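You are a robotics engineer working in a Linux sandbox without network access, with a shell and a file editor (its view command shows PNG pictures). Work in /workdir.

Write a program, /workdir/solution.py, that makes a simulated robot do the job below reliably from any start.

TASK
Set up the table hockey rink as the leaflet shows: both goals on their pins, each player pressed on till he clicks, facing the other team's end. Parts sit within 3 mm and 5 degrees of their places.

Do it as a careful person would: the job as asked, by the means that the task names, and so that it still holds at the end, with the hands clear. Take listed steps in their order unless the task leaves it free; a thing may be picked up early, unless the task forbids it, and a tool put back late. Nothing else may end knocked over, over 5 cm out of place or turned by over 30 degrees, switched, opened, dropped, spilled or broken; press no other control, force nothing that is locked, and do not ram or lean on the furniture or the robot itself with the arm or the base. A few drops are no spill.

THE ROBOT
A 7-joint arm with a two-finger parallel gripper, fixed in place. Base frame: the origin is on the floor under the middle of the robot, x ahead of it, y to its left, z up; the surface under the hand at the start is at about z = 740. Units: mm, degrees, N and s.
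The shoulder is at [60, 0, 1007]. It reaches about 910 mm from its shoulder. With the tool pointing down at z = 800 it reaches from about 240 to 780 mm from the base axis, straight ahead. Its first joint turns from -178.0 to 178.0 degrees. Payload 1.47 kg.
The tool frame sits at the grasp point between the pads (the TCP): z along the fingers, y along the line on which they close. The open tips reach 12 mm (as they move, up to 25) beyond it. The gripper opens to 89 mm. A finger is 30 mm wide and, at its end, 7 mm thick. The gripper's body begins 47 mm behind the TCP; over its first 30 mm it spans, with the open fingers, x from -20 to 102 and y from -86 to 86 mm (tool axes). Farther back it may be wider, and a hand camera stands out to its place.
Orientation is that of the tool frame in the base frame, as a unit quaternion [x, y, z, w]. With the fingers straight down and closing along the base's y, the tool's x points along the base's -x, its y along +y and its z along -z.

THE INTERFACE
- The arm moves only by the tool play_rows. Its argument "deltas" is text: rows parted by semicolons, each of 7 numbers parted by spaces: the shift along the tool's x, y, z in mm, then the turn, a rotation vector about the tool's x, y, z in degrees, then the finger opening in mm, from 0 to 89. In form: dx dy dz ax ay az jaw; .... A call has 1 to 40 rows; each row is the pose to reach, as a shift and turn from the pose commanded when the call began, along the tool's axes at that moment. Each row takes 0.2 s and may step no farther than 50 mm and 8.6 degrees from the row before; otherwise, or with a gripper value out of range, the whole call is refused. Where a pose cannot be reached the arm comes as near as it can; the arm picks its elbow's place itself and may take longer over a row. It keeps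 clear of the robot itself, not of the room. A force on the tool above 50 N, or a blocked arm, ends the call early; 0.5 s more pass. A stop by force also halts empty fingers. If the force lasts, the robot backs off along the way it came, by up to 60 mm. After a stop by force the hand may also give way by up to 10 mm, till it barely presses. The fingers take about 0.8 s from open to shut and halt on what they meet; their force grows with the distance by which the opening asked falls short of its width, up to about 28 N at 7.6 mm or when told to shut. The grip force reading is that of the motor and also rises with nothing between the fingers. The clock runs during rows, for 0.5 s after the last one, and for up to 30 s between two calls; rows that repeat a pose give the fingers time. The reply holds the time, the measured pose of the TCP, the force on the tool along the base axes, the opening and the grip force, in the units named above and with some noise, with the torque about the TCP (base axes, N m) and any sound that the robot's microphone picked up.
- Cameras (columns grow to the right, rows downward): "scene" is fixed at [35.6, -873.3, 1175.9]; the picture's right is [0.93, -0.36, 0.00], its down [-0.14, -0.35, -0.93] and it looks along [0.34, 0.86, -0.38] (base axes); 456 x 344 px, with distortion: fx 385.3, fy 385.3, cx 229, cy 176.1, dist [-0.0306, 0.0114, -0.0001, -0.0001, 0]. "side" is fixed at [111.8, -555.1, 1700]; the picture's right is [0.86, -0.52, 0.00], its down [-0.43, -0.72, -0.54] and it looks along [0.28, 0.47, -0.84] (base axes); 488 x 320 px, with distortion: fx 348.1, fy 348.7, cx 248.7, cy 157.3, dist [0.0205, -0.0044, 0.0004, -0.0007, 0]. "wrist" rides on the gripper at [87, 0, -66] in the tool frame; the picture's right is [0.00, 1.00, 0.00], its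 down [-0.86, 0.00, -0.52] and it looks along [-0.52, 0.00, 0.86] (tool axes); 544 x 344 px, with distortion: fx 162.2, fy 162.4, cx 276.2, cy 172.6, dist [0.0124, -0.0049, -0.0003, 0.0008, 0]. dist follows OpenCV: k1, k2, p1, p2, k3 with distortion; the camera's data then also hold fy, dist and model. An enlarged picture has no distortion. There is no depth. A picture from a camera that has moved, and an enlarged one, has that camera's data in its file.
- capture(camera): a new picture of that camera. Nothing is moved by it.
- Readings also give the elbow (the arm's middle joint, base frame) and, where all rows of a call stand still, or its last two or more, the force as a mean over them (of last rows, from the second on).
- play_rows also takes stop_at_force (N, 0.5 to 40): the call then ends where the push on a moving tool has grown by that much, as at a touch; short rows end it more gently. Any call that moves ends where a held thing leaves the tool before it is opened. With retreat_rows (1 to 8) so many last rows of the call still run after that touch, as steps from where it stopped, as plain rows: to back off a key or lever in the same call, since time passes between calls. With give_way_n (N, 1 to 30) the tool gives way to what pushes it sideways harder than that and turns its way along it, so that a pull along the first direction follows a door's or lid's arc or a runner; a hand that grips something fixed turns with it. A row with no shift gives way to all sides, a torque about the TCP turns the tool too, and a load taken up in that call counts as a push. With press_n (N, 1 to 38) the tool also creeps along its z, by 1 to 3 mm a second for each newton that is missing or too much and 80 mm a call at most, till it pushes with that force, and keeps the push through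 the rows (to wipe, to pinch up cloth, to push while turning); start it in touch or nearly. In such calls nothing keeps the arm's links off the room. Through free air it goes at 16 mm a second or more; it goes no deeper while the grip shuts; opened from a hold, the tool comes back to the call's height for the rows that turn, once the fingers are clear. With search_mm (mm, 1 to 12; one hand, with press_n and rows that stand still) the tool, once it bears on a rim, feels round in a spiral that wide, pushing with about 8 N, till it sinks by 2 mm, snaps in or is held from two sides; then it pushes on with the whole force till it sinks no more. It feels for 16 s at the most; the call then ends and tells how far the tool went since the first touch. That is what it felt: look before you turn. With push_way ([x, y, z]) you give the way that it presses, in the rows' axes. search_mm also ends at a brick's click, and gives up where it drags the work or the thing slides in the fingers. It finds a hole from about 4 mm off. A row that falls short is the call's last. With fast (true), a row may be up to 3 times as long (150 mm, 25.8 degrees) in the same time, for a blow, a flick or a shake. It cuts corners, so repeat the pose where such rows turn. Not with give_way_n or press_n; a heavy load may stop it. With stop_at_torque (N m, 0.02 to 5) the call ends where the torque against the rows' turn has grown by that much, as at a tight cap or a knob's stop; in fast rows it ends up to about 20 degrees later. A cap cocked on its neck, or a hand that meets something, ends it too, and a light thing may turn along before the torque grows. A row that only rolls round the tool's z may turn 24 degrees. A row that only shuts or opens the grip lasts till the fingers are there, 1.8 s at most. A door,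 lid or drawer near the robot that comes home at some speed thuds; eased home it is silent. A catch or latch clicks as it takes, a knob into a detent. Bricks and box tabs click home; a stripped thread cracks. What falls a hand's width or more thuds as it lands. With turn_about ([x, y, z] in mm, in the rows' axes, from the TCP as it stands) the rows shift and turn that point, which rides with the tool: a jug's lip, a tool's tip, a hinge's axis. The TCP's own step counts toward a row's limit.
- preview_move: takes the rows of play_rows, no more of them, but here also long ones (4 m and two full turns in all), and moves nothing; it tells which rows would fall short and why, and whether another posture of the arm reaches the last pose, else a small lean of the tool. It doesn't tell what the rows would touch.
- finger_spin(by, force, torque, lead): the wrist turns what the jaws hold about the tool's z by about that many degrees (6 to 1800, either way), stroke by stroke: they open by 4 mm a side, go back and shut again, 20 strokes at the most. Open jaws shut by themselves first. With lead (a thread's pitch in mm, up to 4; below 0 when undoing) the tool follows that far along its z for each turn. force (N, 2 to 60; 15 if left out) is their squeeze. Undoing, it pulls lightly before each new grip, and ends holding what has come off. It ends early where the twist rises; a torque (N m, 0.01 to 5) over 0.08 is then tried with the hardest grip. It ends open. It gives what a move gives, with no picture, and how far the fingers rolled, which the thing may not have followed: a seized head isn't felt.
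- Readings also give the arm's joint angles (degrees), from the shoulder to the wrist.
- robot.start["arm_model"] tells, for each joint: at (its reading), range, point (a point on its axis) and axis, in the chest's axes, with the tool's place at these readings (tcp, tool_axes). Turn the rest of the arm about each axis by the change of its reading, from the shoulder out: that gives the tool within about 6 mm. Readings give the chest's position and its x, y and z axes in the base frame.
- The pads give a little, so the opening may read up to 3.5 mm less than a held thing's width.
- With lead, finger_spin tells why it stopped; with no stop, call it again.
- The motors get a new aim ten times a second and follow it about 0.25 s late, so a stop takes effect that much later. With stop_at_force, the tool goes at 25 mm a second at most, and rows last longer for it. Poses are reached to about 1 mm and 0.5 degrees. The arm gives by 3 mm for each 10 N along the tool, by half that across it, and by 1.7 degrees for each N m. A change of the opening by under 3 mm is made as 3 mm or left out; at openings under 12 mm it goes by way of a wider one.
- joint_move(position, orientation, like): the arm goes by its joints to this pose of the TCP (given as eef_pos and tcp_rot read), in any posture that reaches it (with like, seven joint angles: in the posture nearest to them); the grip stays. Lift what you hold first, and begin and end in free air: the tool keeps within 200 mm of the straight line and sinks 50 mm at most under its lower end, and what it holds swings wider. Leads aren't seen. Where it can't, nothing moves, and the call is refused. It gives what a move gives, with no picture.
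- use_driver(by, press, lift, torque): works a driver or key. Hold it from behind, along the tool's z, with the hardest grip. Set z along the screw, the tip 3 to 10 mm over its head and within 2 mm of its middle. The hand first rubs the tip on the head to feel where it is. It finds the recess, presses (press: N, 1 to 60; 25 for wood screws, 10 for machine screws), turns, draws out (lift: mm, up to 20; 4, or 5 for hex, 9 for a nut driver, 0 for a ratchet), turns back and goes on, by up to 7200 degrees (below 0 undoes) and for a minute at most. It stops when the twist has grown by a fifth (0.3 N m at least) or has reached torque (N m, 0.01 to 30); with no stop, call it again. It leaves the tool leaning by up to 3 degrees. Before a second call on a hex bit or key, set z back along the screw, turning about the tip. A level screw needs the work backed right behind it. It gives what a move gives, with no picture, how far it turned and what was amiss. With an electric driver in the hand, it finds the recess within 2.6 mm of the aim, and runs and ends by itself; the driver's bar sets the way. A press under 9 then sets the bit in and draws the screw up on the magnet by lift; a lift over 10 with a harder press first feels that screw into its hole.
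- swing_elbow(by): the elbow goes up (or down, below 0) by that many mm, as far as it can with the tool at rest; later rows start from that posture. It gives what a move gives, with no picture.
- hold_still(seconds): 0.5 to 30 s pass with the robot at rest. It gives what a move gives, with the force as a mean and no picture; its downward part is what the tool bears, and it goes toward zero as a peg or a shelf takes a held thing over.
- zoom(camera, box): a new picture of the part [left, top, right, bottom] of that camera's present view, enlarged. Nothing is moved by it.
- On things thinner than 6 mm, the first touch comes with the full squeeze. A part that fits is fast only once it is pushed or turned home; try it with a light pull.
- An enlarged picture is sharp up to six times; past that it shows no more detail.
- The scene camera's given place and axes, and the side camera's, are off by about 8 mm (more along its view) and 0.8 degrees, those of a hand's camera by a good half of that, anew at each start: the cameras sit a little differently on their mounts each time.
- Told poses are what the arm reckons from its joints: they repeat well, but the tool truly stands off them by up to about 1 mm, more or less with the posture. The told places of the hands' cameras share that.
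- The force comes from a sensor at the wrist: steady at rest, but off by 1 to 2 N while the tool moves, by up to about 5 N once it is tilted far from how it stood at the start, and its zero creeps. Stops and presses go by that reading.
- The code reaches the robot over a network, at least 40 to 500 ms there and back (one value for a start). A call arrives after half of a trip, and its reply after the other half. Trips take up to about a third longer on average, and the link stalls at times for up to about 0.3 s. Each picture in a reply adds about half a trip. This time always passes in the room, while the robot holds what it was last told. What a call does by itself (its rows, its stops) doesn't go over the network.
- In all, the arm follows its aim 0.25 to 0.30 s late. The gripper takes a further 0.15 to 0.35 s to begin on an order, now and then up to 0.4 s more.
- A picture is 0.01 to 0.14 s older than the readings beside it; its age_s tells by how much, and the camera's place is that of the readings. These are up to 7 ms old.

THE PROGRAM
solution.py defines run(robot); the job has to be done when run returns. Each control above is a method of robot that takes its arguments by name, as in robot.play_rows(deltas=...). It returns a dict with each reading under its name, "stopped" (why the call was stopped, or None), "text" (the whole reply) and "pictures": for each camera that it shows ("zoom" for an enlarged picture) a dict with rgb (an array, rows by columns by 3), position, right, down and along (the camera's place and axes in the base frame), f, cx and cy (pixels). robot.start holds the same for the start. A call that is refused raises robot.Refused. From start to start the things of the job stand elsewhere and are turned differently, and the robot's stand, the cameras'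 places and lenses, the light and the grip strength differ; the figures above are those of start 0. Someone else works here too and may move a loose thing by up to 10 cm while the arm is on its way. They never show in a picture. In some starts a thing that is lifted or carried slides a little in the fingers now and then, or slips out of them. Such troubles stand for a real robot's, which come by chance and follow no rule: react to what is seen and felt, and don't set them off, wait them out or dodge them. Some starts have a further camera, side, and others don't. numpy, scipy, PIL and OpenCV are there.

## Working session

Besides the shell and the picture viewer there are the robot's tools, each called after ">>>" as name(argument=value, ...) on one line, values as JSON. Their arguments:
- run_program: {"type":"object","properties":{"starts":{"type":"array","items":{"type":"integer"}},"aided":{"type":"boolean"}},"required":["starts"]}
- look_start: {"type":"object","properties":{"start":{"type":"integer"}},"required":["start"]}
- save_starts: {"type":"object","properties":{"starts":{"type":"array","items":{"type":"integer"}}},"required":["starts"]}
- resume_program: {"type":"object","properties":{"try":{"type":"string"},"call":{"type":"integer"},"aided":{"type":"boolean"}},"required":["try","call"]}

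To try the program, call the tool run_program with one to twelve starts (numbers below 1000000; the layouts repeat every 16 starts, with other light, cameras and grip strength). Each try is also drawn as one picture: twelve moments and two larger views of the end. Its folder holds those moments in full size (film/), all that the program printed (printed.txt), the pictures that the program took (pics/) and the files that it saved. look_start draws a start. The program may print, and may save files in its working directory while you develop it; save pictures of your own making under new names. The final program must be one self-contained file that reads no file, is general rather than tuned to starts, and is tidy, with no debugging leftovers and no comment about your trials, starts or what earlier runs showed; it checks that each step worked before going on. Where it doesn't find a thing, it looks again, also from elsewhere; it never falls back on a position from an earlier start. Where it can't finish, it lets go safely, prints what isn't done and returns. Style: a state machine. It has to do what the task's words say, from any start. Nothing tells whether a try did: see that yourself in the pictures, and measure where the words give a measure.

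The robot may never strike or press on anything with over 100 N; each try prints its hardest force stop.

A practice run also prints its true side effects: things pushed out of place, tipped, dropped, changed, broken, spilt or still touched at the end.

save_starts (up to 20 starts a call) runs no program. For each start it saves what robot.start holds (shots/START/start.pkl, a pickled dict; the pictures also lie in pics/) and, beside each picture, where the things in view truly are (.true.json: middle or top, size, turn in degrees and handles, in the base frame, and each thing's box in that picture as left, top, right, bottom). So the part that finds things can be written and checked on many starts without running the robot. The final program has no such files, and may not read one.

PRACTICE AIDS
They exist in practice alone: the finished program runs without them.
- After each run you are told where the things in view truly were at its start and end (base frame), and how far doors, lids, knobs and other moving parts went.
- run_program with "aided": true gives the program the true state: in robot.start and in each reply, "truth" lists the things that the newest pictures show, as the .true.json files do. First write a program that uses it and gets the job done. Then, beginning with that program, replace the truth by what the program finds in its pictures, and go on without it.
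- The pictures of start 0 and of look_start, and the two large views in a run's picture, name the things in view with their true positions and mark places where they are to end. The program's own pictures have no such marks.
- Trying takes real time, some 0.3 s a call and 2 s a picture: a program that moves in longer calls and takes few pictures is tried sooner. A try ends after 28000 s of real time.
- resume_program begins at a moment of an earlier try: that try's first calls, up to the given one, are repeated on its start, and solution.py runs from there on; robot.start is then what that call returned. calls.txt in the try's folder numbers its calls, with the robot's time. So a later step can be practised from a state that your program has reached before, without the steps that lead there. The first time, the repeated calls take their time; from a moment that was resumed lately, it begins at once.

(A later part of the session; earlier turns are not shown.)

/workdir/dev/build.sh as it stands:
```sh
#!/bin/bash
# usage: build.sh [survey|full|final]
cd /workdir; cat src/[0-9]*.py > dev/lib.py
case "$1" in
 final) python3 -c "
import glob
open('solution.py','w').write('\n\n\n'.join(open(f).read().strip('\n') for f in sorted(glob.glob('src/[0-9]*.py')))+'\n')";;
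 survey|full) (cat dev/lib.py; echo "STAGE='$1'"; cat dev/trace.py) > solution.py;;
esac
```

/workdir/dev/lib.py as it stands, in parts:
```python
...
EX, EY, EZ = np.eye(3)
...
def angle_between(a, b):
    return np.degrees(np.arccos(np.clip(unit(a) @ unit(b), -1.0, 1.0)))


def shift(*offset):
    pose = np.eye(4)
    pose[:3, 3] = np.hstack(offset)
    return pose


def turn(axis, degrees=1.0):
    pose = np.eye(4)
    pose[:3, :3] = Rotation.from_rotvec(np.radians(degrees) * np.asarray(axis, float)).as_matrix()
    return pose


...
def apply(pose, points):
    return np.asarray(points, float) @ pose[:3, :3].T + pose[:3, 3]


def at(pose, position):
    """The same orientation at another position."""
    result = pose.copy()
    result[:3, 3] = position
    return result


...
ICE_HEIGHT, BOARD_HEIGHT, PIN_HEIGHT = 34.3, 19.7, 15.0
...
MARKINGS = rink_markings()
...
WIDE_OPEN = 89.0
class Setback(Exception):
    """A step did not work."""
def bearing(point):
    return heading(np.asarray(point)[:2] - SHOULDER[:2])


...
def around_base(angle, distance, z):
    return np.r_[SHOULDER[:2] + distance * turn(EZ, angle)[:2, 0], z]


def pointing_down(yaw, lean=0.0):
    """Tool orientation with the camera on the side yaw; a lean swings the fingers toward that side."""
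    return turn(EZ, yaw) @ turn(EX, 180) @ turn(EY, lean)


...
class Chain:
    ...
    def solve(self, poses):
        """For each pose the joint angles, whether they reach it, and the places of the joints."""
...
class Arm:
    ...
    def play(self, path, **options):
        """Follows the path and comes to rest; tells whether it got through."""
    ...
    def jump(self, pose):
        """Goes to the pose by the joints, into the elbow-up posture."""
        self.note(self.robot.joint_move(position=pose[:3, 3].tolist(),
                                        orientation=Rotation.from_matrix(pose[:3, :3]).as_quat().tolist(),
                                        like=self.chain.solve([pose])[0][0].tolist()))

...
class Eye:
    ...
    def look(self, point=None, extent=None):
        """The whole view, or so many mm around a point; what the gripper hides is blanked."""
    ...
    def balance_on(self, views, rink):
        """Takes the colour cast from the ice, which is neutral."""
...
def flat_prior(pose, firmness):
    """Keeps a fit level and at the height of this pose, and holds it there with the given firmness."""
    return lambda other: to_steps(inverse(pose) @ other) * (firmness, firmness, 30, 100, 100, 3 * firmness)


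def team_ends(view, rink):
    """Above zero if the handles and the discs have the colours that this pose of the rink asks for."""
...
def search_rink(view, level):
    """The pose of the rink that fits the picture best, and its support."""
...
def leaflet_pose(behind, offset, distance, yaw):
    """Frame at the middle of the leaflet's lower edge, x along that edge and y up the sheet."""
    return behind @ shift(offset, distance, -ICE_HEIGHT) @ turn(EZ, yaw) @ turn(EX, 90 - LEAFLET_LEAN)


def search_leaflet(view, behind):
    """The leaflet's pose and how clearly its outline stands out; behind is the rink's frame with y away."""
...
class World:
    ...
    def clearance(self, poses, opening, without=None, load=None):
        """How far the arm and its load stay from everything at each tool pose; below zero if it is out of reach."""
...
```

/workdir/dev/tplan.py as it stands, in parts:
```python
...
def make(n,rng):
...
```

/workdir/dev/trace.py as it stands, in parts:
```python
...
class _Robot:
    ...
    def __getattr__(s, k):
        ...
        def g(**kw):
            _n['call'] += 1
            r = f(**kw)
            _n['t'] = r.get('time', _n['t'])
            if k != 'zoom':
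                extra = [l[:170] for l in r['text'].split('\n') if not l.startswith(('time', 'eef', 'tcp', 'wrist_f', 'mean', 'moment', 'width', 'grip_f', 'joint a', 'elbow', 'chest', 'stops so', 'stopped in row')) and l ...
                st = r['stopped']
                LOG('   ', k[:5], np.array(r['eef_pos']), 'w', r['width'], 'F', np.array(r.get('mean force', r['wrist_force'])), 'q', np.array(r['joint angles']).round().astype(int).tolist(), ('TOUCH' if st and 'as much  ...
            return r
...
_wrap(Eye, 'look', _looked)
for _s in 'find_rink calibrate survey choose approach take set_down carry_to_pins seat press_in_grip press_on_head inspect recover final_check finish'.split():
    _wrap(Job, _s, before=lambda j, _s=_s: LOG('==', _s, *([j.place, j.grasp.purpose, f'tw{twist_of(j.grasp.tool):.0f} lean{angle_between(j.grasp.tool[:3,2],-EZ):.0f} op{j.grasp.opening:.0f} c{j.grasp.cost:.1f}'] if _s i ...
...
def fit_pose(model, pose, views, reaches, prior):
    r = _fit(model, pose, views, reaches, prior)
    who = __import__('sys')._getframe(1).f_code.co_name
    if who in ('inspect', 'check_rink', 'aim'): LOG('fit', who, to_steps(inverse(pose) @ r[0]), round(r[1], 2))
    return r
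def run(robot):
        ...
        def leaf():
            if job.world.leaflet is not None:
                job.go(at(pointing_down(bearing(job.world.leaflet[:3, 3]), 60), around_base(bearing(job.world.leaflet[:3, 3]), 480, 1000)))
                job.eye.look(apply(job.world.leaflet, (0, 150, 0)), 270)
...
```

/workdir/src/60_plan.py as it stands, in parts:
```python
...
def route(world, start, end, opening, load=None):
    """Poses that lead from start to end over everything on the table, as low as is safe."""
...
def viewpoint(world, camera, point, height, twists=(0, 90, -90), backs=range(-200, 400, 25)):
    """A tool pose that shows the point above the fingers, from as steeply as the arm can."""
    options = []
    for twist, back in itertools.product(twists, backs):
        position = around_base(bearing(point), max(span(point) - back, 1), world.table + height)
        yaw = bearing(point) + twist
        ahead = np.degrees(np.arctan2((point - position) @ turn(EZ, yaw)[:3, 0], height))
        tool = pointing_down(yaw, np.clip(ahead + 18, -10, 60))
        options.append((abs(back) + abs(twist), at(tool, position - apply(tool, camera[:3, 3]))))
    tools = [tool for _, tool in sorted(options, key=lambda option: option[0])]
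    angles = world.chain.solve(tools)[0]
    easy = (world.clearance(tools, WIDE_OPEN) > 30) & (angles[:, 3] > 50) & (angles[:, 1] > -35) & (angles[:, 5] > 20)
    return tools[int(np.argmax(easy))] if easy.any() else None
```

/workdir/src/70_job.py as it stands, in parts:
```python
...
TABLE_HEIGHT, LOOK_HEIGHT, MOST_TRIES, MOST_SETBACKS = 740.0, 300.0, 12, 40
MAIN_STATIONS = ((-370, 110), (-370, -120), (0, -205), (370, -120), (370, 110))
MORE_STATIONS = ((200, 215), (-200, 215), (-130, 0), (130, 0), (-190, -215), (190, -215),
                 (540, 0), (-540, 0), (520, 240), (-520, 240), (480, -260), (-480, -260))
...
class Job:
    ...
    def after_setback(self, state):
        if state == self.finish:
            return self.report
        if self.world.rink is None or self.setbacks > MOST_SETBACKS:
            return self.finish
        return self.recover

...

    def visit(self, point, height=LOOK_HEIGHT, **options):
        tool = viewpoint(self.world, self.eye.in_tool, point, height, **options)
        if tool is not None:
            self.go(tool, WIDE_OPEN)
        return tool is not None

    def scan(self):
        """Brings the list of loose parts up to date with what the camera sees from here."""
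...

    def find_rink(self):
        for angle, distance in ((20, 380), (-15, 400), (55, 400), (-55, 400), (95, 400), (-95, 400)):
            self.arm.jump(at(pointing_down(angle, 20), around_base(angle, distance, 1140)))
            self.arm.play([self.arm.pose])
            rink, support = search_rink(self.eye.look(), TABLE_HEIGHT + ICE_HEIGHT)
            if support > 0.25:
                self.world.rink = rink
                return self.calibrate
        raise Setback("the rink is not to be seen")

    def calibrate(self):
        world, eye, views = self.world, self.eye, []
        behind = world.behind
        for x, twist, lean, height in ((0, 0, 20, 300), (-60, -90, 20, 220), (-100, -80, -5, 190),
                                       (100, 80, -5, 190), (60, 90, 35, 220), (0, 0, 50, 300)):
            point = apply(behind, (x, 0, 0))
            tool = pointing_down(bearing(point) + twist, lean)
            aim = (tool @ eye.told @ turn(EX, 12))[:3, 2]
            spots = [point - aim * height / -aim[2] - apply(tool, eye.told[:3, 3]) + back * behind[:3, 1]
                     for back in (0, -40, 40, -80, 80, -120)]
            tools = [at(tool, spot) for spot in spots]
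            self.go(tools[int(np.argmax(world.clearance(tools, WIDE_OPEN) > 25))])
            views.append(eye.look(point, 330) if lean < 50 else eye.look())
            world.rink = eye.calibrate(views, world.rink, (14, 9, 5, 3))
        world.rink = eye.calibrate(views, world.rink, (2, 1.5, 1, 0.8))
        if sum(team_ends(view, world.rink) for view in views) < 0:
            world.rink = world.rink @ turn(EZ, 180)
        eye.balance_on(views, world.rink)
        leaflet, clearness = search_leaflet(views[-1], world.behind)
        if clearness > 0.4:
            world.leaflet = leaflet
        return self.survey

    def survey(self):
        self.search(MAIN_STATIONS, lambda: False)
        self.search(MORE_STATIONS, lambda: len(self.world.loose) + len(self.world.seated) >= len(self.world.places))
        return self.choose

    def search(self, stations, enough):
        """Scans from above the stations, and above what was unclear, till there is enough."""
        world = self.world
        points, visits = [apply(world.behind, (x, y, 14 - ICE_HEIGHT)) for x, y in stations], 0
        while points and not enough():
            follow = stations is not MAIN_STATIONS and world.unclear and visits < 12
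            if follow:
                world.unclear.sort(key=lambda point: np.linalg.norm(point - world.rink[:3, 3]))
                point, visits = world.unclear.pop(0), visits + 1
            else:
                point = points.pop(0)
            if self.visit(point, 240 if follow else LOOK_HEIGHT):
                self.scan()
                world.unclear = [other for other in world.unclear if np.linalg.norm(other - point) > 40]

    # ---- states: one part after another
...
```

View /workdir/v/a.png

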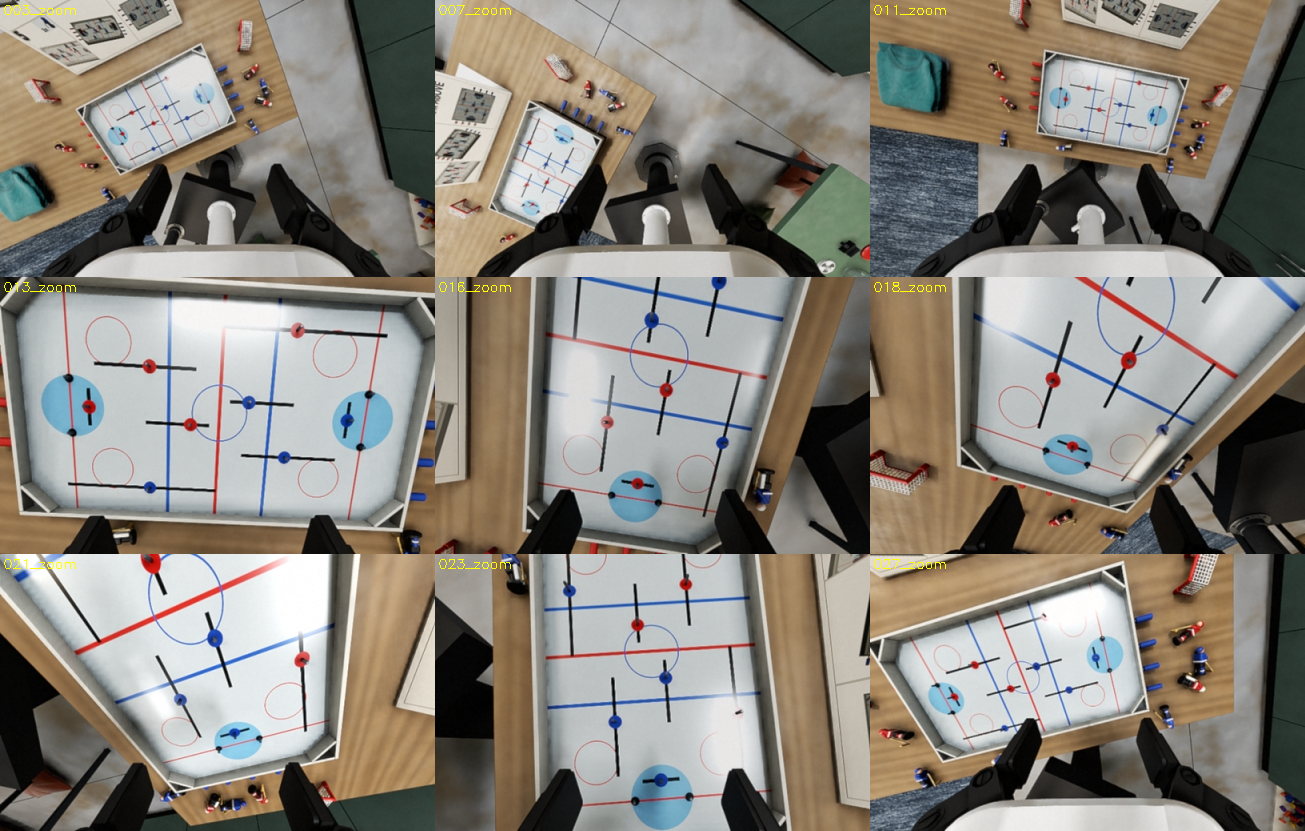

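```bash
cd /workdir; python3 - <<'EOF'
p='/workdir/src/70_job.py'; s=open(p).read()
a=s.index('    def find_rink(self):'); b=s.index('    def survey(self):')
s=s[:a]+'''    def find_rink(self):
        for angle, distance in ((20, 380), (-15, 400), (55, 400), (-55, 400), (95, 400), (-95, 400)):
            self.arm.jump(at(pointing_down(angle, 20), around_base(angle, distance, 1140)))
            self.arm.play([self.arm.pose])
            rink, _ = search_rink(self.eye.look(), TABLE_HEIGHT + ICE_HEIGHT)
            rink, support = fit_pose(MARKINGS, rink, [self.eye.look(rink[:3, 3], 330)], (9, 5, 3), flat_prior(rink, 0))
            if support > 0.3:
                self.world.rink = rink
                return self.calibrate
        raise Setback("the rink is not to be seen")

    def calibrate(self):
        world, eye, views = self.world, self.eye, []
        behind = world.behind
        for x, twist, lean, height in ((0, 0, 20, 300), (-60, -90, 25, 220), (-100, -80, -10, 190),
                                       (100, 80, -10, 190), (60, 90, 35, 220)):
            point = apply(behind, (x, 0, 0))
            tool = pointing_down(bearing(point) + twist, lean)
            aim = (tool @ eye.told @ turn(EX, 12))[:3, 2]
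            spot = point - aim * height / -aim[2] - apply(tool, eye.told[:3, 3])
            self.go(first_free(world, [at(tool, spot + back * behind[:3, 1]) for back in (0, -40, 40, -80, 80, -120, 120)]))
            views.append(eye.look(point, 330))
            world.rink = eye.calibrate(views, world.rink, (14, 9, 5, 3))
        world.rink = eye.calibrate(views, world.rink, (2, 1.5, 1, 0.8))
        if sum(team_ends(view, world.rink) for view in views) < 0:
            world.rink = world.rink @ turn(EZ, 180)
        eye.balance_on(views, world.rink)
        return self.find_leaflet

    def find_leaflet(self):
        """Till the leaflet is found, the arm keeps out of the whole strip behind the rink."""
        world = self.world
        for side in (0, 150, -150):
            tool = world.behind @ shift(side, 0, 260) @ pointing_down(90, 38)
            self.go(first_free(world, [shift(back * world.behind[:3, 1]) @ tool for back in (0, -40, 40, -80, 80)]))
            leaflet, clearness = search_leaflet(self.eye.look(), world.behind)
            if clearness > 0.45:
                world.leaflet = leaflet
                break
        return self.survey

'''+s[b:]
s=s.replace('''        if self.world.rink is None or self.setbacks > MOST_SETBACKS:
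            return self.finish
        return self.recover''','''        if self.world.rink is None or self.setbacks > MOST_SETBACKS:
            return self.finish
        return self.find_rink if state in (self.find_rink, self.calibrate, self.find_leaflet) else self.recover''')
open(p,'w').write(s)
p='/workdir/src/60_plan.py'; s=open(p).read()
a=s.index('    tools = [tool for _, tool in sorted(options, key=lambda option: option[0])]\n    angles')
s=s[:a]+'''    return first_free(world, [tool for _, tool in sorted(options, key=lambda option: option[0])])


def first_free(world, tools):
    """The first of the tool poses that is easily reached and well clear of everything."""
    angles = world.chain.solve(tools)[0]
    easy = (world.clearance(tools, WIDE_OPEN) > 30) & (angles[:, 3] > 50) & (angles[:, 1] > -35) & (angles[:, 5] > 15)
    if not easy.any():
        raise Setback("there is nowhere to look from")
    return tools[int(np.argmax(easy))]
'''
open(p,'w').write(s)
p='/workdir/src/70_job.py'; s=open(p).read()
s=s.replace('''        tool = viewpoint(self.world, self.eye.in_tool, point, height, **options)
        if tool is not None:
            self.go(tool, WIDE_OPEN)
        return tool is not None
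''','''        self.go(viewpoint(self.world, self.eye.in_tool, point, height), WIDE_OPEN)
''').replace('def visit(self, point, height=LOOK_HEIGHT, **options):','def visit(self, point, height=LOOK_HEIGHT):')
s=s.replace('''            if self.visit(point, 240 if follow else LOOK_HEIGHT):
                self.scan()
                world.unclear = [other for other in world.unclear if np.linalg.norm(other - point) > 40]
''','''            self.visit(point, 240 if follow else LOOK_HEIGHT)
            self.scan()
            world.unclear = [other for other in world.unclear if np.linalg.norm(other - point) > 40]
''')
open(p,'w').write(s)
p='/workdir/dev/trace.py'; s=open(p).read()
s=s.replace("'stops so',","'stops so', 'joints allow',").replace("find_rink calibrate survey","find_rink calibrate find_leaflet survey")
s=s.replace("('inspect', 'check_rink', 'aim')","('inspect', 'check_rink', 'aim', 'find_rink')")
s=s.replace("job.go(at(pointing_down(bearing(job.world.leaflet[:3, 3]), 60), around_base(bearing(job.world.leaflet[:3, 3]), 480, 1000)))","job.go(at(pointing_down(bearing(job.world.leaflet[:3, 3]), 45), around_base(bearing(job.world.leaflet[:3, 3]), 500, 980)))")
open(p,'w').write(s)
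EOF
dev/build.sh survey; cd dev; cat > tlook.py <<'EOF'
from tplan import *
for n in range(16):
    w=make(n,np.random.default_rng(0)); L=w.leaflet; w.leaflet=None; w.loose=[]; behind=w.behind; pose=at(pointing_down(20,20),around_base(20,380,1140)); out=[]
    def go(t):
        global pose
        route(w,pose,t,89); pose=t
    for x, twist, lean, height in ((0, 0, 20, 300), (-60, -90, 25, 220), (-100, -80, -10, 190),(100, 80, -10, 190), (60, 90, 35, 220)):
        point = apply(behind, (x, 0, 0)); tool = pointing_down(bearing(point) + twist, lean); aim = (tool @ eye.told @ turn(EX, 12))[:3, 2]
        spot = point - aim * height / -aim[2] - apply(tool, eye.told[:3, 3])
        try: go(first_free(w, [at(tool, spot + back * behind[:3, 1]) for back in (0, -40, 40, -80, 80, -120, 120)]))
        except Setback as e: out.append((x,twist,str(e)))
    for side in (0,150,-150):
        tool = w.behind @ shift(side, 0, 260) @ pointing_down(90, 38)
        try: go(first_free(w, [shift(back * behind[:3, 1]) @ tool for back in (0, -40, 40, -80, 80)]))
        except Setback as e: out.append((side,str(e)))
    w.leaflet=leaflet_pose(behind,0,190,0)
    for x,y in MAIN_STATIONS+MORE_STATIONS:
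        P=apply(behind,(x,y,-20))
        try: go(viewpoint(w,eye.told,P,300)); out.append(round(90-angle_between((pose@eye.told)[:3,3]-P,EZ)))
        except Setback as e: out.append((x,y,str(e)))
    print(n,out)
EOF
python3 tlook.py
```

```text
0 [90, 90, 75, 85, 90, 90, 90, 90, 85, 90, 80, 90, 90, 90, 80, 90, 90]
1 [90, 90, 90, 90, 90, 90, 90, 90, 90, 80, 75, 90, 90, 80, 71, 90, 90]
2 [90, 90, 90, 90, 90, 90, 90, 90, 90, 90, 90, 90, 85, 90, 66, 85, 90]
3 [90, 80, 80, 90, 90, 90, 90, 80, 90, 75, 75, 90, 90, 80, 90, 90, 85]
4 [90, 90, 80, 90, 90, 90, 90, 90, 90, 85, 75, 90, 90, 80, 90, 90, 90]
5 [90, 90, 90, 85, 90, 90, 90, 90, 90, 80, 85, 90, 90, 90, 75, 85, 90]
6 [90, 90, 90, 90, 90, 90, 90, 90, 90, 75, 75, 90, 90, 80, 75, 90, 90]
7 [90, 90, 75, 90, 90, 90, 90, 90, 90, 85, 75, 90, 90, 80, 71, 90, 90]
8 [90, 90, 90, 90, 90, 90, 90, 90, 90, 90, 80, 90, 90, 71, 85, 90, 90]
9 [85, 90, 80, 90, 90, 90, 90, 90, 90, 90, 90, 90, 80, 85, 37, 85, 90]
10 [90, 90, 90, 90, 90, 90, 90, 90, 90, 90, 80, 90, 90, 71, 85, 90, 90]
11 [90, 90, 85, 90, 90, 90, 90, 90, 90, 90, 75, 90, 90, 75, 90, 90, 90]
12 [90, 90, 80, 90, 90, 90, 90, 90, 90, 90, 85, 90, 90, 90, 85, 90, 90]
13 [90, 90, 90, 90, 90, 90, 90, 90, 90, 75, 90, 90, 90, 80, 80, 90, 90]
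14 [90, 90, 80, 90, 90, 90, 90, 90, 90, 85, 85, 90, 90, 66, 71, 90, 90]
15 [90, 90, 80, 90, 90, 90, 90, 90, 90, 90, 90, 90, 90, 80, 85, 90, 90]
```

>>> run_program(starts=[0,1,2,3,6,8,9,13])

```text
start 0: the program ran to its end; ended at 271 s after 159 calls; force stops 0; side effects: none; picture: runs/009_start0/film.png
truly, at the start (base frame, mm): table hockey rink middle [453.0, 49.0, 767.0], turned -94.0 degrees; hockey goal middle [482.0, 432.0, 762.0], turned -12.0 degrees; hockey goal middle [243.0, -283.0, 762.0], turned 25.0 degrees; red hockey goalie middle [237.0, -145.0, 752.0], turned 65.0 degrees; red hockey skater middle [214.0, 176.0, 751.0], turned 79.0 degrees; red hockey skater middle [308.0, 451.0, 754.0], turned 137.0 degrees; red hockey skater middle [503.0, -413.0, 754.0], turned 160.0 degrees; blue hockey goalie middle [258.0, 115.0, 752.0], turned -124.0 degrees; blue hockey skater middle [365.0, -331.0, 751.0], turned 169.0 degrees; blue hockey skater middle [331.0, -393.0, 751.0], turned -77.0 degrees; blue hockey skater middle [340.0, 536.0, 751.0], turned 119.0 degrees
truly, at the end (base frame, mm): table hockey rink middle [453.0, 49.0, 767.0], turned -94.0 degrees; hockey goal middle [482.0, 432.0, 762.0], turned -12.0 degrees; hockey goal middle [243.0, -283.0, 762.0], turned 25.0 degrees; red hockey goalie middle [237.0, -145.0, 752.0], turned 65.0 degrees; red hockey skater middle [214.0, 176.0, 751.0], turned 79.0 degrees; red hockey skater middle [308.0, 451.0, 754.0], turned 137.0 degrees; red hockey skater middle [503.0, -413.0, 754.0], turned 160.0 degrees; blue hockey goalie middle [258.0, 115.0, 752.0], turned -124.0 degrees; blue hockey skater middle [365.0, -331.0, 751.0], turned 169.0 degrees; blue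 hockey skater middle [331.0, -393.0, 751.0], turned -77.0 degrees; blue hockey skater middle [340.0, 536.0, 751.0], turned 119.0 degrees; leaflet middle [769.0, 104.0, 873.0], turned -88.0 degrees
leaf: there is no free way
leaf: there is no free way
leaf: there is no free way
leaf: there is no free way
leaf: there is no free way
leaf: there is no free way
leaf: there is no free way
leaf: there is no free way
leaf: there is no free way
leaf: there is no free way
leaf: there is no free way
leaf: there is no free way
leaf: there is no free way
leaf: there is no free way
leaf: there is no free way
leaf: there is no free way
leaf: there is no free way
leaf: there is no free way
leaf: there is no free way
leaf: there is no free way
leaf: there is no free way
leaf: there is no free way
leaf: there is no free way
leaf: there is no free way
leaf: there is no free way
leaf: there is no free way
leaf: there is no free way
leaf: there is no free way
leaf: there is no free way
leaf: there is no free way
leaf: there is no free way
leaf: there is no free way
leaf: there is no free way
leaf: there is no free way
leaf: there is no free way
leaf: there is no free way
leaf: there is no free way
leaf: there is no free way
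leaf: there is no free way
leaf: there is no free way
leaf: there is no free way
Not done: goal at (-180, 0) on the rink; goal at (180, -0) on the rink; red goalie at (-158, 0) on the rink; blue goalie at (158, -0) on the rink; red skater at (85, 98) on the rink; red skater at (-85, 50) on the rink; red skater at (-35, -15) on the rink; blue skater at (-85, -98) on the rink; blue skater at (85, -50) on the rink; blue skater at (35, 15) on the rink

start 1: the program ran to its end; ended at 294 s after 159 calls; force stops 0; side effects: none; picture: runs/009_start1/film.png
truly, at the start (base frame, mm): table hockey rink middle [572.0, 12.0, 767.0], turned -93.0 degrees; hockey goal middle [702.0, 375.0, 762.0], turned 85.0 degrees; hockey goal middle [667.0, -360.0, 762.0], turned -163.0 degrees; red hockey goalie middle [604.0, -362.0, 752.0], turned 167.0 degrees; red hockey skater middle [376.0, 98.0, 754.0], turned -75.0 degrees; red hockey skater middle [377.0, 258.0, 754.0], turned -101.0 degrees; red hockey skater middle [371.0, -212.0, 754.0], turned -100.0 degrees; blue hockey goalie middle [458.0, 373.0, 752.0], turned -140.0 degrees; blue hockey skater middle [461.0, -377.0, 751.0], turned -41.0 degrees; blue hockey skater middle [360.0, -26.0, 751.0], turned 122.0 degrees; blue hockey skater middle [344.0, 447.0, 751.0], turned 31.0 degrees
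truly, at the end (base frame, mm): table hockey rink middle [572.0, 12.0, 767.0], turned -93.0 degrees; hockey goal middle [702.0, 375.0, 762.0], turned 85.0 degrees; hockey goal middle [667.0, -360.0, 762.0], turned -163.0 degrees; red hockey goalie middle [604.0, -362.0, 752.0], turned 167.0 degrees; red hockey skater middle [376.0, 98.0, 754.0], turned -75.0 degrees; red hockey skater middle [377.0, 258.0, 754.0], turned -101.0 degrees; red hockey skater middle [371.0, -212.0, 754.0], turned -100.0 degrees; blue hockey goalie middle [458.0, 373.0, 752.0], turned -140.0 degrees; blue hockey skater middle [461.0, -377.0, 751.0], turned -41.0 degrees; blue hockey skater middle [360.0, -26.0, 751.0], turned 122.0 degrees; blue hockey skater middle [344.0, 447.0, 751.0], turned 31.0 degrees; leaflet middle [882.0, -32.0, 873.0], turned -89.0 degrees
leaf: there is no free way
leaf: there is no free way
leaf: there is no free way
leaf: there is no free way
leaf: there is no free way
leaf: there is no free way
leaf: there is no free way
leaf: there is no free way
leaf: there is no free way
leaf: there is no free way
leaf: there is no free way
leaf: there is no free way
leaf: there is no free way
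leaf: there is no free way
leaf: there is no free way
leaf: there is no free way
leaf: there is no free way
leaf: there is no free way
leaf: there is no free way
leaf: there is no free way
leaf: there is no free way
leaf: there is no free way
leaf: there is no free way
leaf: there is no free way
leaf: there is no free way
leaf: there is no free way
leaf: there is no free way
leaf: there is no free way
leaf: there is no free way
leaf: there is no free way
leaf: there is no free way
leaf: there is no free way
leaf: there is no free way
leaf: there is no free way
leaf: there is no free way
leaf: there is no free way
leaf: there is no free way
leaf: there is no free way
leaf: there is no free way
leaf: there is no free way
leaf: there is no free way
Not done: goal at (-180, 0) on the rink; goal at (180, -0) on the rink; red goalie at (-158, 0) on the rink; blue goalie at (158, -0) on the rink; red skater at (85, 98) on the rink; red skater at (-85, 50) on the rink; red skater at (-35, -15) on the rink; blue skater at (-85, -98) on the rink; blue skater at (85, -50) on the rink; blue skater at (35, 15) on the rink

start 2: the program ran to its end; ended at 307 s after 157 calls; force stops 0; side effects: none; picture: runs/009_start2/film.png
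truly, at the start (base frame, mm): table hockey rink middle [536.0, 161.0, 767.0], turned -88.0 degrees; hockey goal middle [610.0, 663.0, 762.0], turned 7.0 degrees; hockey goal middle [726.0, -225.0, 762.0], turned 73.0 degrees; red hockey goalie middle [443.0, -188.0, 752.0], turned 53.0 degrees; red hockey skater middle [395.0, 635.0, 754.0], turned -152.0 degrees; red hockey skater middle [496.0, 637.0, 754.0], turned -44.0 degrees; red hockey skater middle [527.0, -221.0, 754.0], turned 169.0 degrees; blue hockey goalie middle [354.0, 491.0, 752.0], turned -96.0 degrees; blue hockey skater middle [340.0, 81.0, 751.0], turned -164.0 degrees; blue hockey skater middle [318.0, -29.0, 751.0], turned 122.0 degrees; blue hockey skater middle [373.0, 557.0, 751.0], turned 59.0 degrees
truly, at the end (base frame, mm): table hockey rink middle [536.0, 161.0, 767.0], turned -88.0 degrees; hockey goal middle [610.0, 663.0, 762.0], turned 7.0 degrees; hockey goal middle [726.0, -225.0, 762.0], turned 73.0 degrees; red hockey goalie middle [443.0, -188.0, 752.0], turned 53.0 degrees; red hockey skater middle [395.0, 635.0, 754.0], turned -152.0 degrees; red hockey skater middle [496.0, 637.0, 754.0], turned -44.0 degrees; red hockey skater middle [527.0, -221.0, 754.0], turned 169.0 degrees; blue hockey goalie middle [354.0, 491.0, 752.0], turned -96.0 degrees; blue hockey skater middle [340.0, 81.0, 751.0], turned -164.0 degrees; blue hockey skater middle [318.0, -29.0, 751.0], turned 122.0 degrees; blue hockey skater middle [373.0, 557.0, 751.0], turned 59.0 degrees
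leaf: there is no free way
leaf: there is no free way
leaf: there is no free way
leaf: there is no free way
leaf: there is no free way
leaf: there is no free way
leaf: there is no free way
leaf: there is no free way
leaf: there is no free way
leaf: there is no free way
leaf: there is no free way
leaf: there is no free way
leaf: there is no free way
leaf: there is no free way
leaf: there is no free way
leaf: there is no free way
leaf: there is no free way
leaf: there is no free way
leaf: there is no free way
leaf: there is no free way
leaf: there is no free way
leaf: there is no free way
leaf: there is no free way
leaf: there is no free way
leaf: there is no free way
leaf: there is no free way
leaf: there is no free way
leaf: there is no free way
leaf: there is no free way
leaf: there is no free way
leaf: there is no free way
leaf: there is no free way
leaf: there is no free way
leaf: there is no free way
leaf: there is no free way
leaf: there is no free way
leaf: there is no free way
leaf: there is no free way
leaf: there is no free way
leaf: there is no free way
recover: there is no free way
finish: there is no free way
Not done: goal at (-180, 0) on the rink; goal at (180, -0) on the rink; red goalie at (-158, 0) on the rink; blue goalie at (158, -0) on the rink; red skater at (85, 98) on the rink; red skater at (-85, 50) on the rink; red skater at (-35, -15) on the rink; blue skater at (-85, -98) on the rink; blue skater at (85, -50) on the rink; blue skater at (35, 15) on the rink

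start 3: the program ran to its end; ended at 372 s after 163 calls; force stops 0; side effects: none; picture: runs/009_start3/film.png
truly, at the start (base frame, mm): table hockey rink middle [446.0, -114.0, 767.0], turned -90.0 degrees; hockey goal middle [486.0, 331.0, 762.0], turned 41.0 degrees; hockey goal middle [602.0, -501.0, 762.0], turned -166.0 degrees; red hockey goalie middle [432.0, -489.0, 752.0], turned 177.0 degrees; red hockey skater middle [587.0, 246.0, 754.0], turned -107.0 degrees; red hockey skater middle [256.0, 168.0, 754.0], turned 11.0 degrees; red hockey skater middle [228.0, -515.0, 754.0], turned -47.0 degrees; blue hockey goalie middle [242.0, 13.0, 752.0], turned -4.0 degrees; blue hockey skater middle [334.0, -513.0, 751.0], turned -103.0 degrees; blue hockey skater middle [267.0, -400.0, 751.0], turned -77.0 degrees; blue hockey skater middle [405.0, 246.0, 751.0], turned -26.0 degrees; leaflet middle [754.0, -237.0, 873.0], turned -91.0 degrees
truly, at the end (base frame, mm): table hockey rink middle [446.0, -114.0, 767.0], turned -90.0 degrees; hockey goal middle [486.0, 331.0, 762.0], turned 41.0 degrees; hockey goal middle [602.0, -501.0, 762.0], turned -166.0 degrees; red hockey goalie middle [432.0, -489.0, 752.0], turned 177.0 degrees; red hockey skater middle [587.0, 246.0, 754.0], turned -107.0 degrees; red hockey skater middle [256.0, 168.0, 754.0], turned 11.0 degrees; red hockey skater middle [228.0, -515.0, 754.0], turned -47.0 degrees; blue hockey goalie middle [242.0, 13.0, 752.0], turned -4.0 degrees; blue hockey skater middle [334.0, -513.0, 751.0], turned -103.0 degrees; blue hockey skater middle [267.0, -400.0, 751.0], turned -77.0 degrees; blue hockey skater middle [405.0, 246.0, 751.0], turned -26.0 degrees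; leaflet middle [754.0, -237.0, 873.0], turned -91.0 degrees
leaf: there is no free way
leaf: there is no free way
leaf: there is no free way
leaf: there is no free way
leaf: there is no free way
leaf: there is no free way
leaf: there is no free way
leaf: there is no free way
leaf: there is no free way
leaf: there is no free way
leaf: there is no free way
leaf: there is no free way
leaf: there is no free way
leaf: there is no free way
leaf: there is no free way
leaf: there is no free way
leaf: there is no free way
leaf: there is no free way
leaf: there is no free way
leaf: there is no free way
leaf: there is no free way
leaf: there is no free way
leaf: there is no free way
leaf: there is no free way
leaf: there is no free way
leaf: there is no free way
leaf: there is no free way
leaf: there is no free way
leaf: there is no free way
leaf: there is no free way
leaf: there is no free way
leaf: there is no free way
leaf: there is no free way
leaf: there is no free way
leaf: there is no free way
leaf: there is no free way
leaf: there is no free way
leaf: there is no free way
leaf: there is no free way
leaf: there is no free way
leaf: there is no free way
Not done: goal at (-180, 0) on the rink; goal at (180, -0) on the rink; red goalie at (-158, 0) on the rink; blue goalie at (158, -0) on the rink; red skater at (85, 98) on the rink; red skater at (-85, 50) on the rink; red skater at (-35, -15) on the rink; blue skater at (-85, -98) on the rink; blue skater at (85, -50) on the rink; blue skater at (35, 15) on the rink

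start 6: the program ran to its end; ended at 311 s after 162 calls; force stops 0; side effects: none; picture: runs/009_start6/film.png
truly, at the start (base frame, mm): table hockey rink middle [392.0, 357.0, 767.0], turned -45.0 degrees; hockey goal middle [329.0, 771.0, 762.0], turned -48.0 degrees; hockey goal middle [737.0, 164.0, 762.0], turned 109.0 degrees; red hockey goalie middle [570.0, 17.0, 752.0], turned 6.0 degrees; red hockey skater middle [90.0, 586.0, 754.0], turned -165.0 degrees; red hockey skater middle [143.0, 682.0, 754.0], turned 6.0 degrees; red hockey skater middle [654.0, 104.0, 754.0], turned 66.0 degrees; blue hockey goalie middle [162.0, 332.0, 752.0], turned -128.0 degrees; blue hockey skater middle [466.0, 19.0, 751.0], turned -34.0 degrees; blue hockey skater middle [621.0, 33.0, 751.0], turned 134.0 degrees; blue hockey skater middle [-2.0, 490.0, 751.0], turned 131.0 degrees; leaflet middle [639.0, 595.0, 873.0], turned -47.0 degrees
truly, at the end (base frame, mm): table hockey rink middle [392.0, 357.0, 767.0], turned -45.0 degrees; hockey goal middle [329.0, 771.0, 762.0], turned -48.0 degrees; hockey goal middle [737.0, 164.0, 762.0], turned 109.0 degrees; red hockey goalie middle [570.0, 17.0, 752.0], turned 6.0 degrees; red hockey skater middle [90.0, 586.0, 754.0], turned -165.0 degrees; red hockey skater middle [143.0, 682.0, 754.0], turned 6.0 degrees; red hockey skater middle [654.0, 104.0, 754.0], turned 66.0 degrees; blue hockey goalie middle [162.0, 332.0, 752.0], turned -128.0 degrees; blue hockey skater middle [466.0, 19.0, 751.0], turned -34.0 degrees; blue hockey skater middle [621.0, 33.0, 751.0], turned 134.0 degrees; blue hockey skater middle [-2.0, 490.0, 751.0], turned 131.0 degrees; leaflet middle [639.0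, 595.0, 873.0], turned -47.0 degrees
leaf: there is no free way
leaf: there is no free way
leaf: there is no free way
leaf: there is no free way
leaf: there is no free way
leaf: there is no free way
leaf: there is no free way
leaf: there is no free way
leaf: there is no free way
leaf: there is no free way
leaf: there is no free way
leaf: there is no free way
leaf: there is no free way
leaf: there is no free way
leaf: there is no free way
leaf: there is no free way
leaf: there is no free way
leaf: there is no free way
leaf: there is no free way
leaf: there is no free way
leaf: there is no free way
leaf: there is no free way
leaf: there is no free way
leaf: there is no free way
leaf: there is no free way
leaf: there is no free way
leaf: there is no free way
leaf: there is no free way
leaf: there is no free way
leaf: there is no free way
leaf: there is no free way
leaf: there is no free way
leaf: there is no free way
leaf: there is no free way
leaf: there is no free way
leaf: there is no free way
leaf: there is no free way
leaf: there is no free way
leaf: there is no free way
leaf: there is no free way
leaf: there is no free way
Not done: goal at (-180, 0) on the rink; goal at (180, -0) on the rink; red goalie at (-158, 0) on the rink; blue goalie at (158, -0) on the rink; red skater at (85, 98) on the rink; red skater at (-85, 50) on the rink; red skater at (-35, -15) on the rink; blue skater at (-85, -98) on the rink; blue skater at (85, -50) on the rink; blue skater at (35, 15) on the rink

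start 8: the program ran to its end; ended at 361 s after 168 calls; force stops 0; side effects: none; picture: runs/009_start8/film.png
truly, at the start (base frame, mm): table hockey rink middle [449.0, 295.0, 767.0], turned -42.0 degrees; hockey goal middle [336.0, 682.0, 762.0], turned 105.0 degrees; hockey goal middle [852.0, 105.0, 762.0], turned 130.0 degrees; red hockey goalie middle [704.0, 286.0, 752.0], turned -2.0 degrees; red hockey skater middle [178.0, 285.0, 754.0], turned -64.0 degrees; red hockey skater middle [192.0, 656.0, 754.0], turned -85.0 degrees; red hockey skater middle [655.0, -33.0, 754.0], turned 154.0 degrees; blue hockey goalie middle [73.0, 483.0, 752.0], turned 42.0 degrees; blue hockey skater middle [786.0, 13.0, 751.0], turned -160.0 degrees; blue hockey skater middle [588.0, -82.0, 751.0], turned 64.0 degrees; blue hockey skater middle [81.0, 585.0, 751.0], turned 96.0 degrees
truly, at the end (base frame, mm): table hockey rink middle [449.0, 295.0, 767.0], turned -42.0 degrees; hockey goal middle [336.0, 682.0, 762.0], turned 105.0 degrees; hockey goal middle [852.0, 105.0, 762.0], turned 130.0 degrees; red hockey goalie middle [704.0, 286.0, 752.0], turned -2.0 degrees; red hockey skater middle [178.0, 285.0, 754.0], turned -64.0 degrees; red hockey skater middle [192.0, 656.0, 754.0], turned -85.0 degrees; red hockey skater middle [655.0, -33.0, 754.0], turned 154.0 degrees; blue hockey goalie middle [73.0, 483.0, 752.0], turned 42.0 degrees; blue hockey skater middle [786.0, 13.0, 751.0], turned -160.0 degrees; blue hockey skater middle [588.0, -82.0, 751.0], turned 64.0 degrees; blue hockey skater middle [81.0, 585.0, 751.0], turned 96.0 degrees; leaflet middle [728.0, 498.0, 873.0], turned -42.0 degrees
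leaf: there is no free way
leaf: there is no free way
leaf: there is no free way
leaf: there is no free way
leaf: there is no free way
leaf: there is no free way
leaf: there is no free way
leaf: there is no free way
leaf: there is no free way
leaf: there is no free way
leaf: there is no free way
leaf: there is no free way
leaf: there is no free way
leaf: there is no free way
leaf: there is no free way
leaf: there is no free way
leaf: there is no free way
leaf: there is no free way
leaf: there is no free way
leaf: there is no free way
leaf: there is no free way
leaf: there is no free way
leaf: there is no free way
leaf: there is no free way
leaf: there is no free way
leaf: there is no free way
leaf: there is no free way
leaf: there is no free way
leaf: there is no free way
leaf: there is no free way
leaf: there is no free way
leaf: there is no free way
leaf: there is no free way
leaf: there is no free way
leaf: there is no free way
leaf: there is no free way
leaf: there is no free way
leaf: there is no free way
leaf: there is no free way
leaf: there is no free way
leaf: there is no free way
Not done: goal at (-180, 0) on the rink; goal at (180, -0) on the rink; red goalie at (-158, 0) on the rink; blue goalie at (158, -0) on the rink; red skater at (85, 98) on the rink; red skater at (-85, 50) on the rink; red skater at (-35, -15) on the rink; blue skater at (-85, -98) on the rink; blue skater at (85, -50) on the rink; blue skater at (35, 15) on the rink

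start 9: the program ran to its end; ended at 322 s after 160 calls; force stops 0; side effects: none; picture: runs/009_start9/film.png
truly, at the start (base frame, mm): table hockey rink middle [579.0, 162.0, 767.0], turned 89.0 degrees; hockey goal middle [726.0, 534.0, 762.0], turned -107.0 degrees; hockey goal middle [704.0, -195.0, 762.0], turned 22.0 degrees; red hockey goalie middle [364.0, -68.0, 752.0], turned 87.0 degrees; red hockey skater middle [383.0, 272.0, 754.0], turned 18.0 degrees; red hockey skater middle [374.0, 347.0, 754.0], turned -79.0 degrees; red hockey skater middle [495.0, -200.0, 754.0], turned 122.0 degrees; blue hockey goalie middle [548.0, 577.0, 752.0], turned -8.0 degrees; blue hockey skater middle [417.0, -220.0, 751.0], turned -132.0 degrees; blue hockey skater middle [354.0, 46.0, 751.0], turned 149.0 degrees; blue hockey skater middle [379.0, 462.0, 751.0], turned 104.0 degrees
truly, at the end (base frame, mm): table hockey rink middle [579.0, 162.0, 767.0], turned 89.0 degrees; hockey goal middle [726.0, 534.0, 762.0], turned -107.0 degrees; hockey goal middle [704.0, -195.0, 762.0], turned 22.0 degrees; red hockey goalie middle [364.0, -68.0, 752.0], turned 87.0 degrees; red hockey skater middle [383.0, 272.0, 754.0], turned 18.0 degrees; red hockey skater middle [374.0, 347.0, 754.0], turned -79.0 degrees; red hockey skater middle [495.0, -200.0, 754.0], turned 122.0 degrees; blue hockey goalie middle [548.0, 577.0, 752.0], turned -8.0 degrees; blue hockey skater middle [417.0, -220.0, 751.0], turned -132.0 degrees; blue hockey skater middle [354.0, 46.0, 751.0], turned 149.0 degrees; blue hockey skater middle [379.0, 462.0, 751.0], turned 104.0 degrees; leaflet middle [857.0, 179.0, 873.0], turned -92.0 degrees
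leaf: there is no free way
leaf: there is no free way
leaf: there is no free way
leaf: there is no free way
leaf: there is no free way
leaf: there is no free way
leaf: there is no free way
leaf: there is no free way
leaf: there is no free way
leaf: there is no free way
leaf: there is no free way
leaf: there is no free way
leaf: there is no free way
leaf: there is no free way
leaf: there is no free way
leaf: there is no free way
leaf: there is no free way
leaf: there is no free way
leaf: there is no free way
leaf: there is no free way
leaf: there is no free way
leaf: there is no free way
leaf: there is no free way
leaf: there is no free way
leaf: there is no free way
leaf: there is no free way
leaf: there is no free way
leaf: there is no free way
leaf: there is no free way
leaf: there is no free way
leaf: there is no free way
leaf: there is no free way
leaf: there is no free way
leaf: there is no free way
leaf: there is no free way
leaf: there is no free way
leaf: there is no free way
leaf: there is no free way
leaf: there is no free way
leaf: there is no free way
leaf: there is no free way
Not done: goal at (-180, 0) on the rink; goal at (180, -0) on the rink; red goalie at (-158, 0) on the rink; blue goalie at (158, -0) on the rink; red skater at (85, 98) on the rink; red skater at (-85, 50) on the rink; red skater at (-35, -15) on the rink; blue skater at (-85, -98) on the rink; blue skater at (85, -50) on the rink; blue skater at (35, 15) on the rink

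start 13: the program ran to its end; ended at 43 s after 24 calls; force stops 0; side effects: none; picture: runs/009_start13/film.png
truly, at the start (base frame, mm): table hockey rink middle [530.0, 25.0, 767.0], turned -90.0 degrees; hockey goal middle [467.0, 397.0, 762.0], turned -54.0 degrees; hockey goal middle [555.0, -341.0, 762.0], turned -124.0 degrees; red hockey goalie middle [346.0, -208.0, 752.0], turned 151.0 degrees; red hockey skater middle [351.0, 480.0, 754.0], turned 96.0 degrees; red hockey skater middle [322.0, 344.0, 754.0], turned -1.0 degrees; red hockey skater middle [380.0, -427.0, 751.0], turned 167.0 degrees; blue hockey goalie middle [564.0, 504.0, 752.0], turned 58.0 degrees; blue hockey skater middle [458.0, -317.0, 751.0], turned -120.0 degrees; blue hockey skater middle [457.0, -386.0, 751.0], turned -86.0 degrees; blue hockey skater middle [809.0, 224.0, 751.0], turned -91.0 degrees
truly, at the end (base frame, mm): table hockey rink middle [530.0, 25.0, 767.0], turned -90.0 degrees; hockey goal middle [467.0, 397.0, 762.0], turned -54.0 degrees; hockey goal middle [555.0, -341.0, 762.0], turned -124.0 degrees; red hockey goalie middle [346.0, -208.0, 752.0], turned 151.0 degrees; red hockey skater middle [351.0, 480.0, 754.0], turned 96.0 degrees; red hockey skater middle [322.0, 344.0, 754.0], turned -1.0 degrees; red hockey skater middle [380.0, -427.0, 751.0], turned 167.0 degrees; blue hockey goalie middle [564.0, 504.0, 752.0], turned 58.0 degrees; blue hockey skater middle [458.0, -317.0, 751.0], turned -120.0 degrees; blue hockey skater middle [457.0, -386.0, 751.0], turned -86.0 degrees; blue hockey skater middle [809.0, 224.0, 751.0], turned -91.0 degrees
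find_rink: the rink is not to be seen
Not done: goal at (-180, 0) on the rink; goal at (180, -0) on the rink; red goalie at (-158, 0) on the rink; blue goalie at (158, -0) on the rink; red skater at (85, 98) on the rink; red skater at (-85, 50) on the rink; red skater at (-35, -15) on the rink; blue skater at (-85, -98) on the rink; blue skater at (85, -50) on the rink; blue skater at (35, 15) on the rink
```

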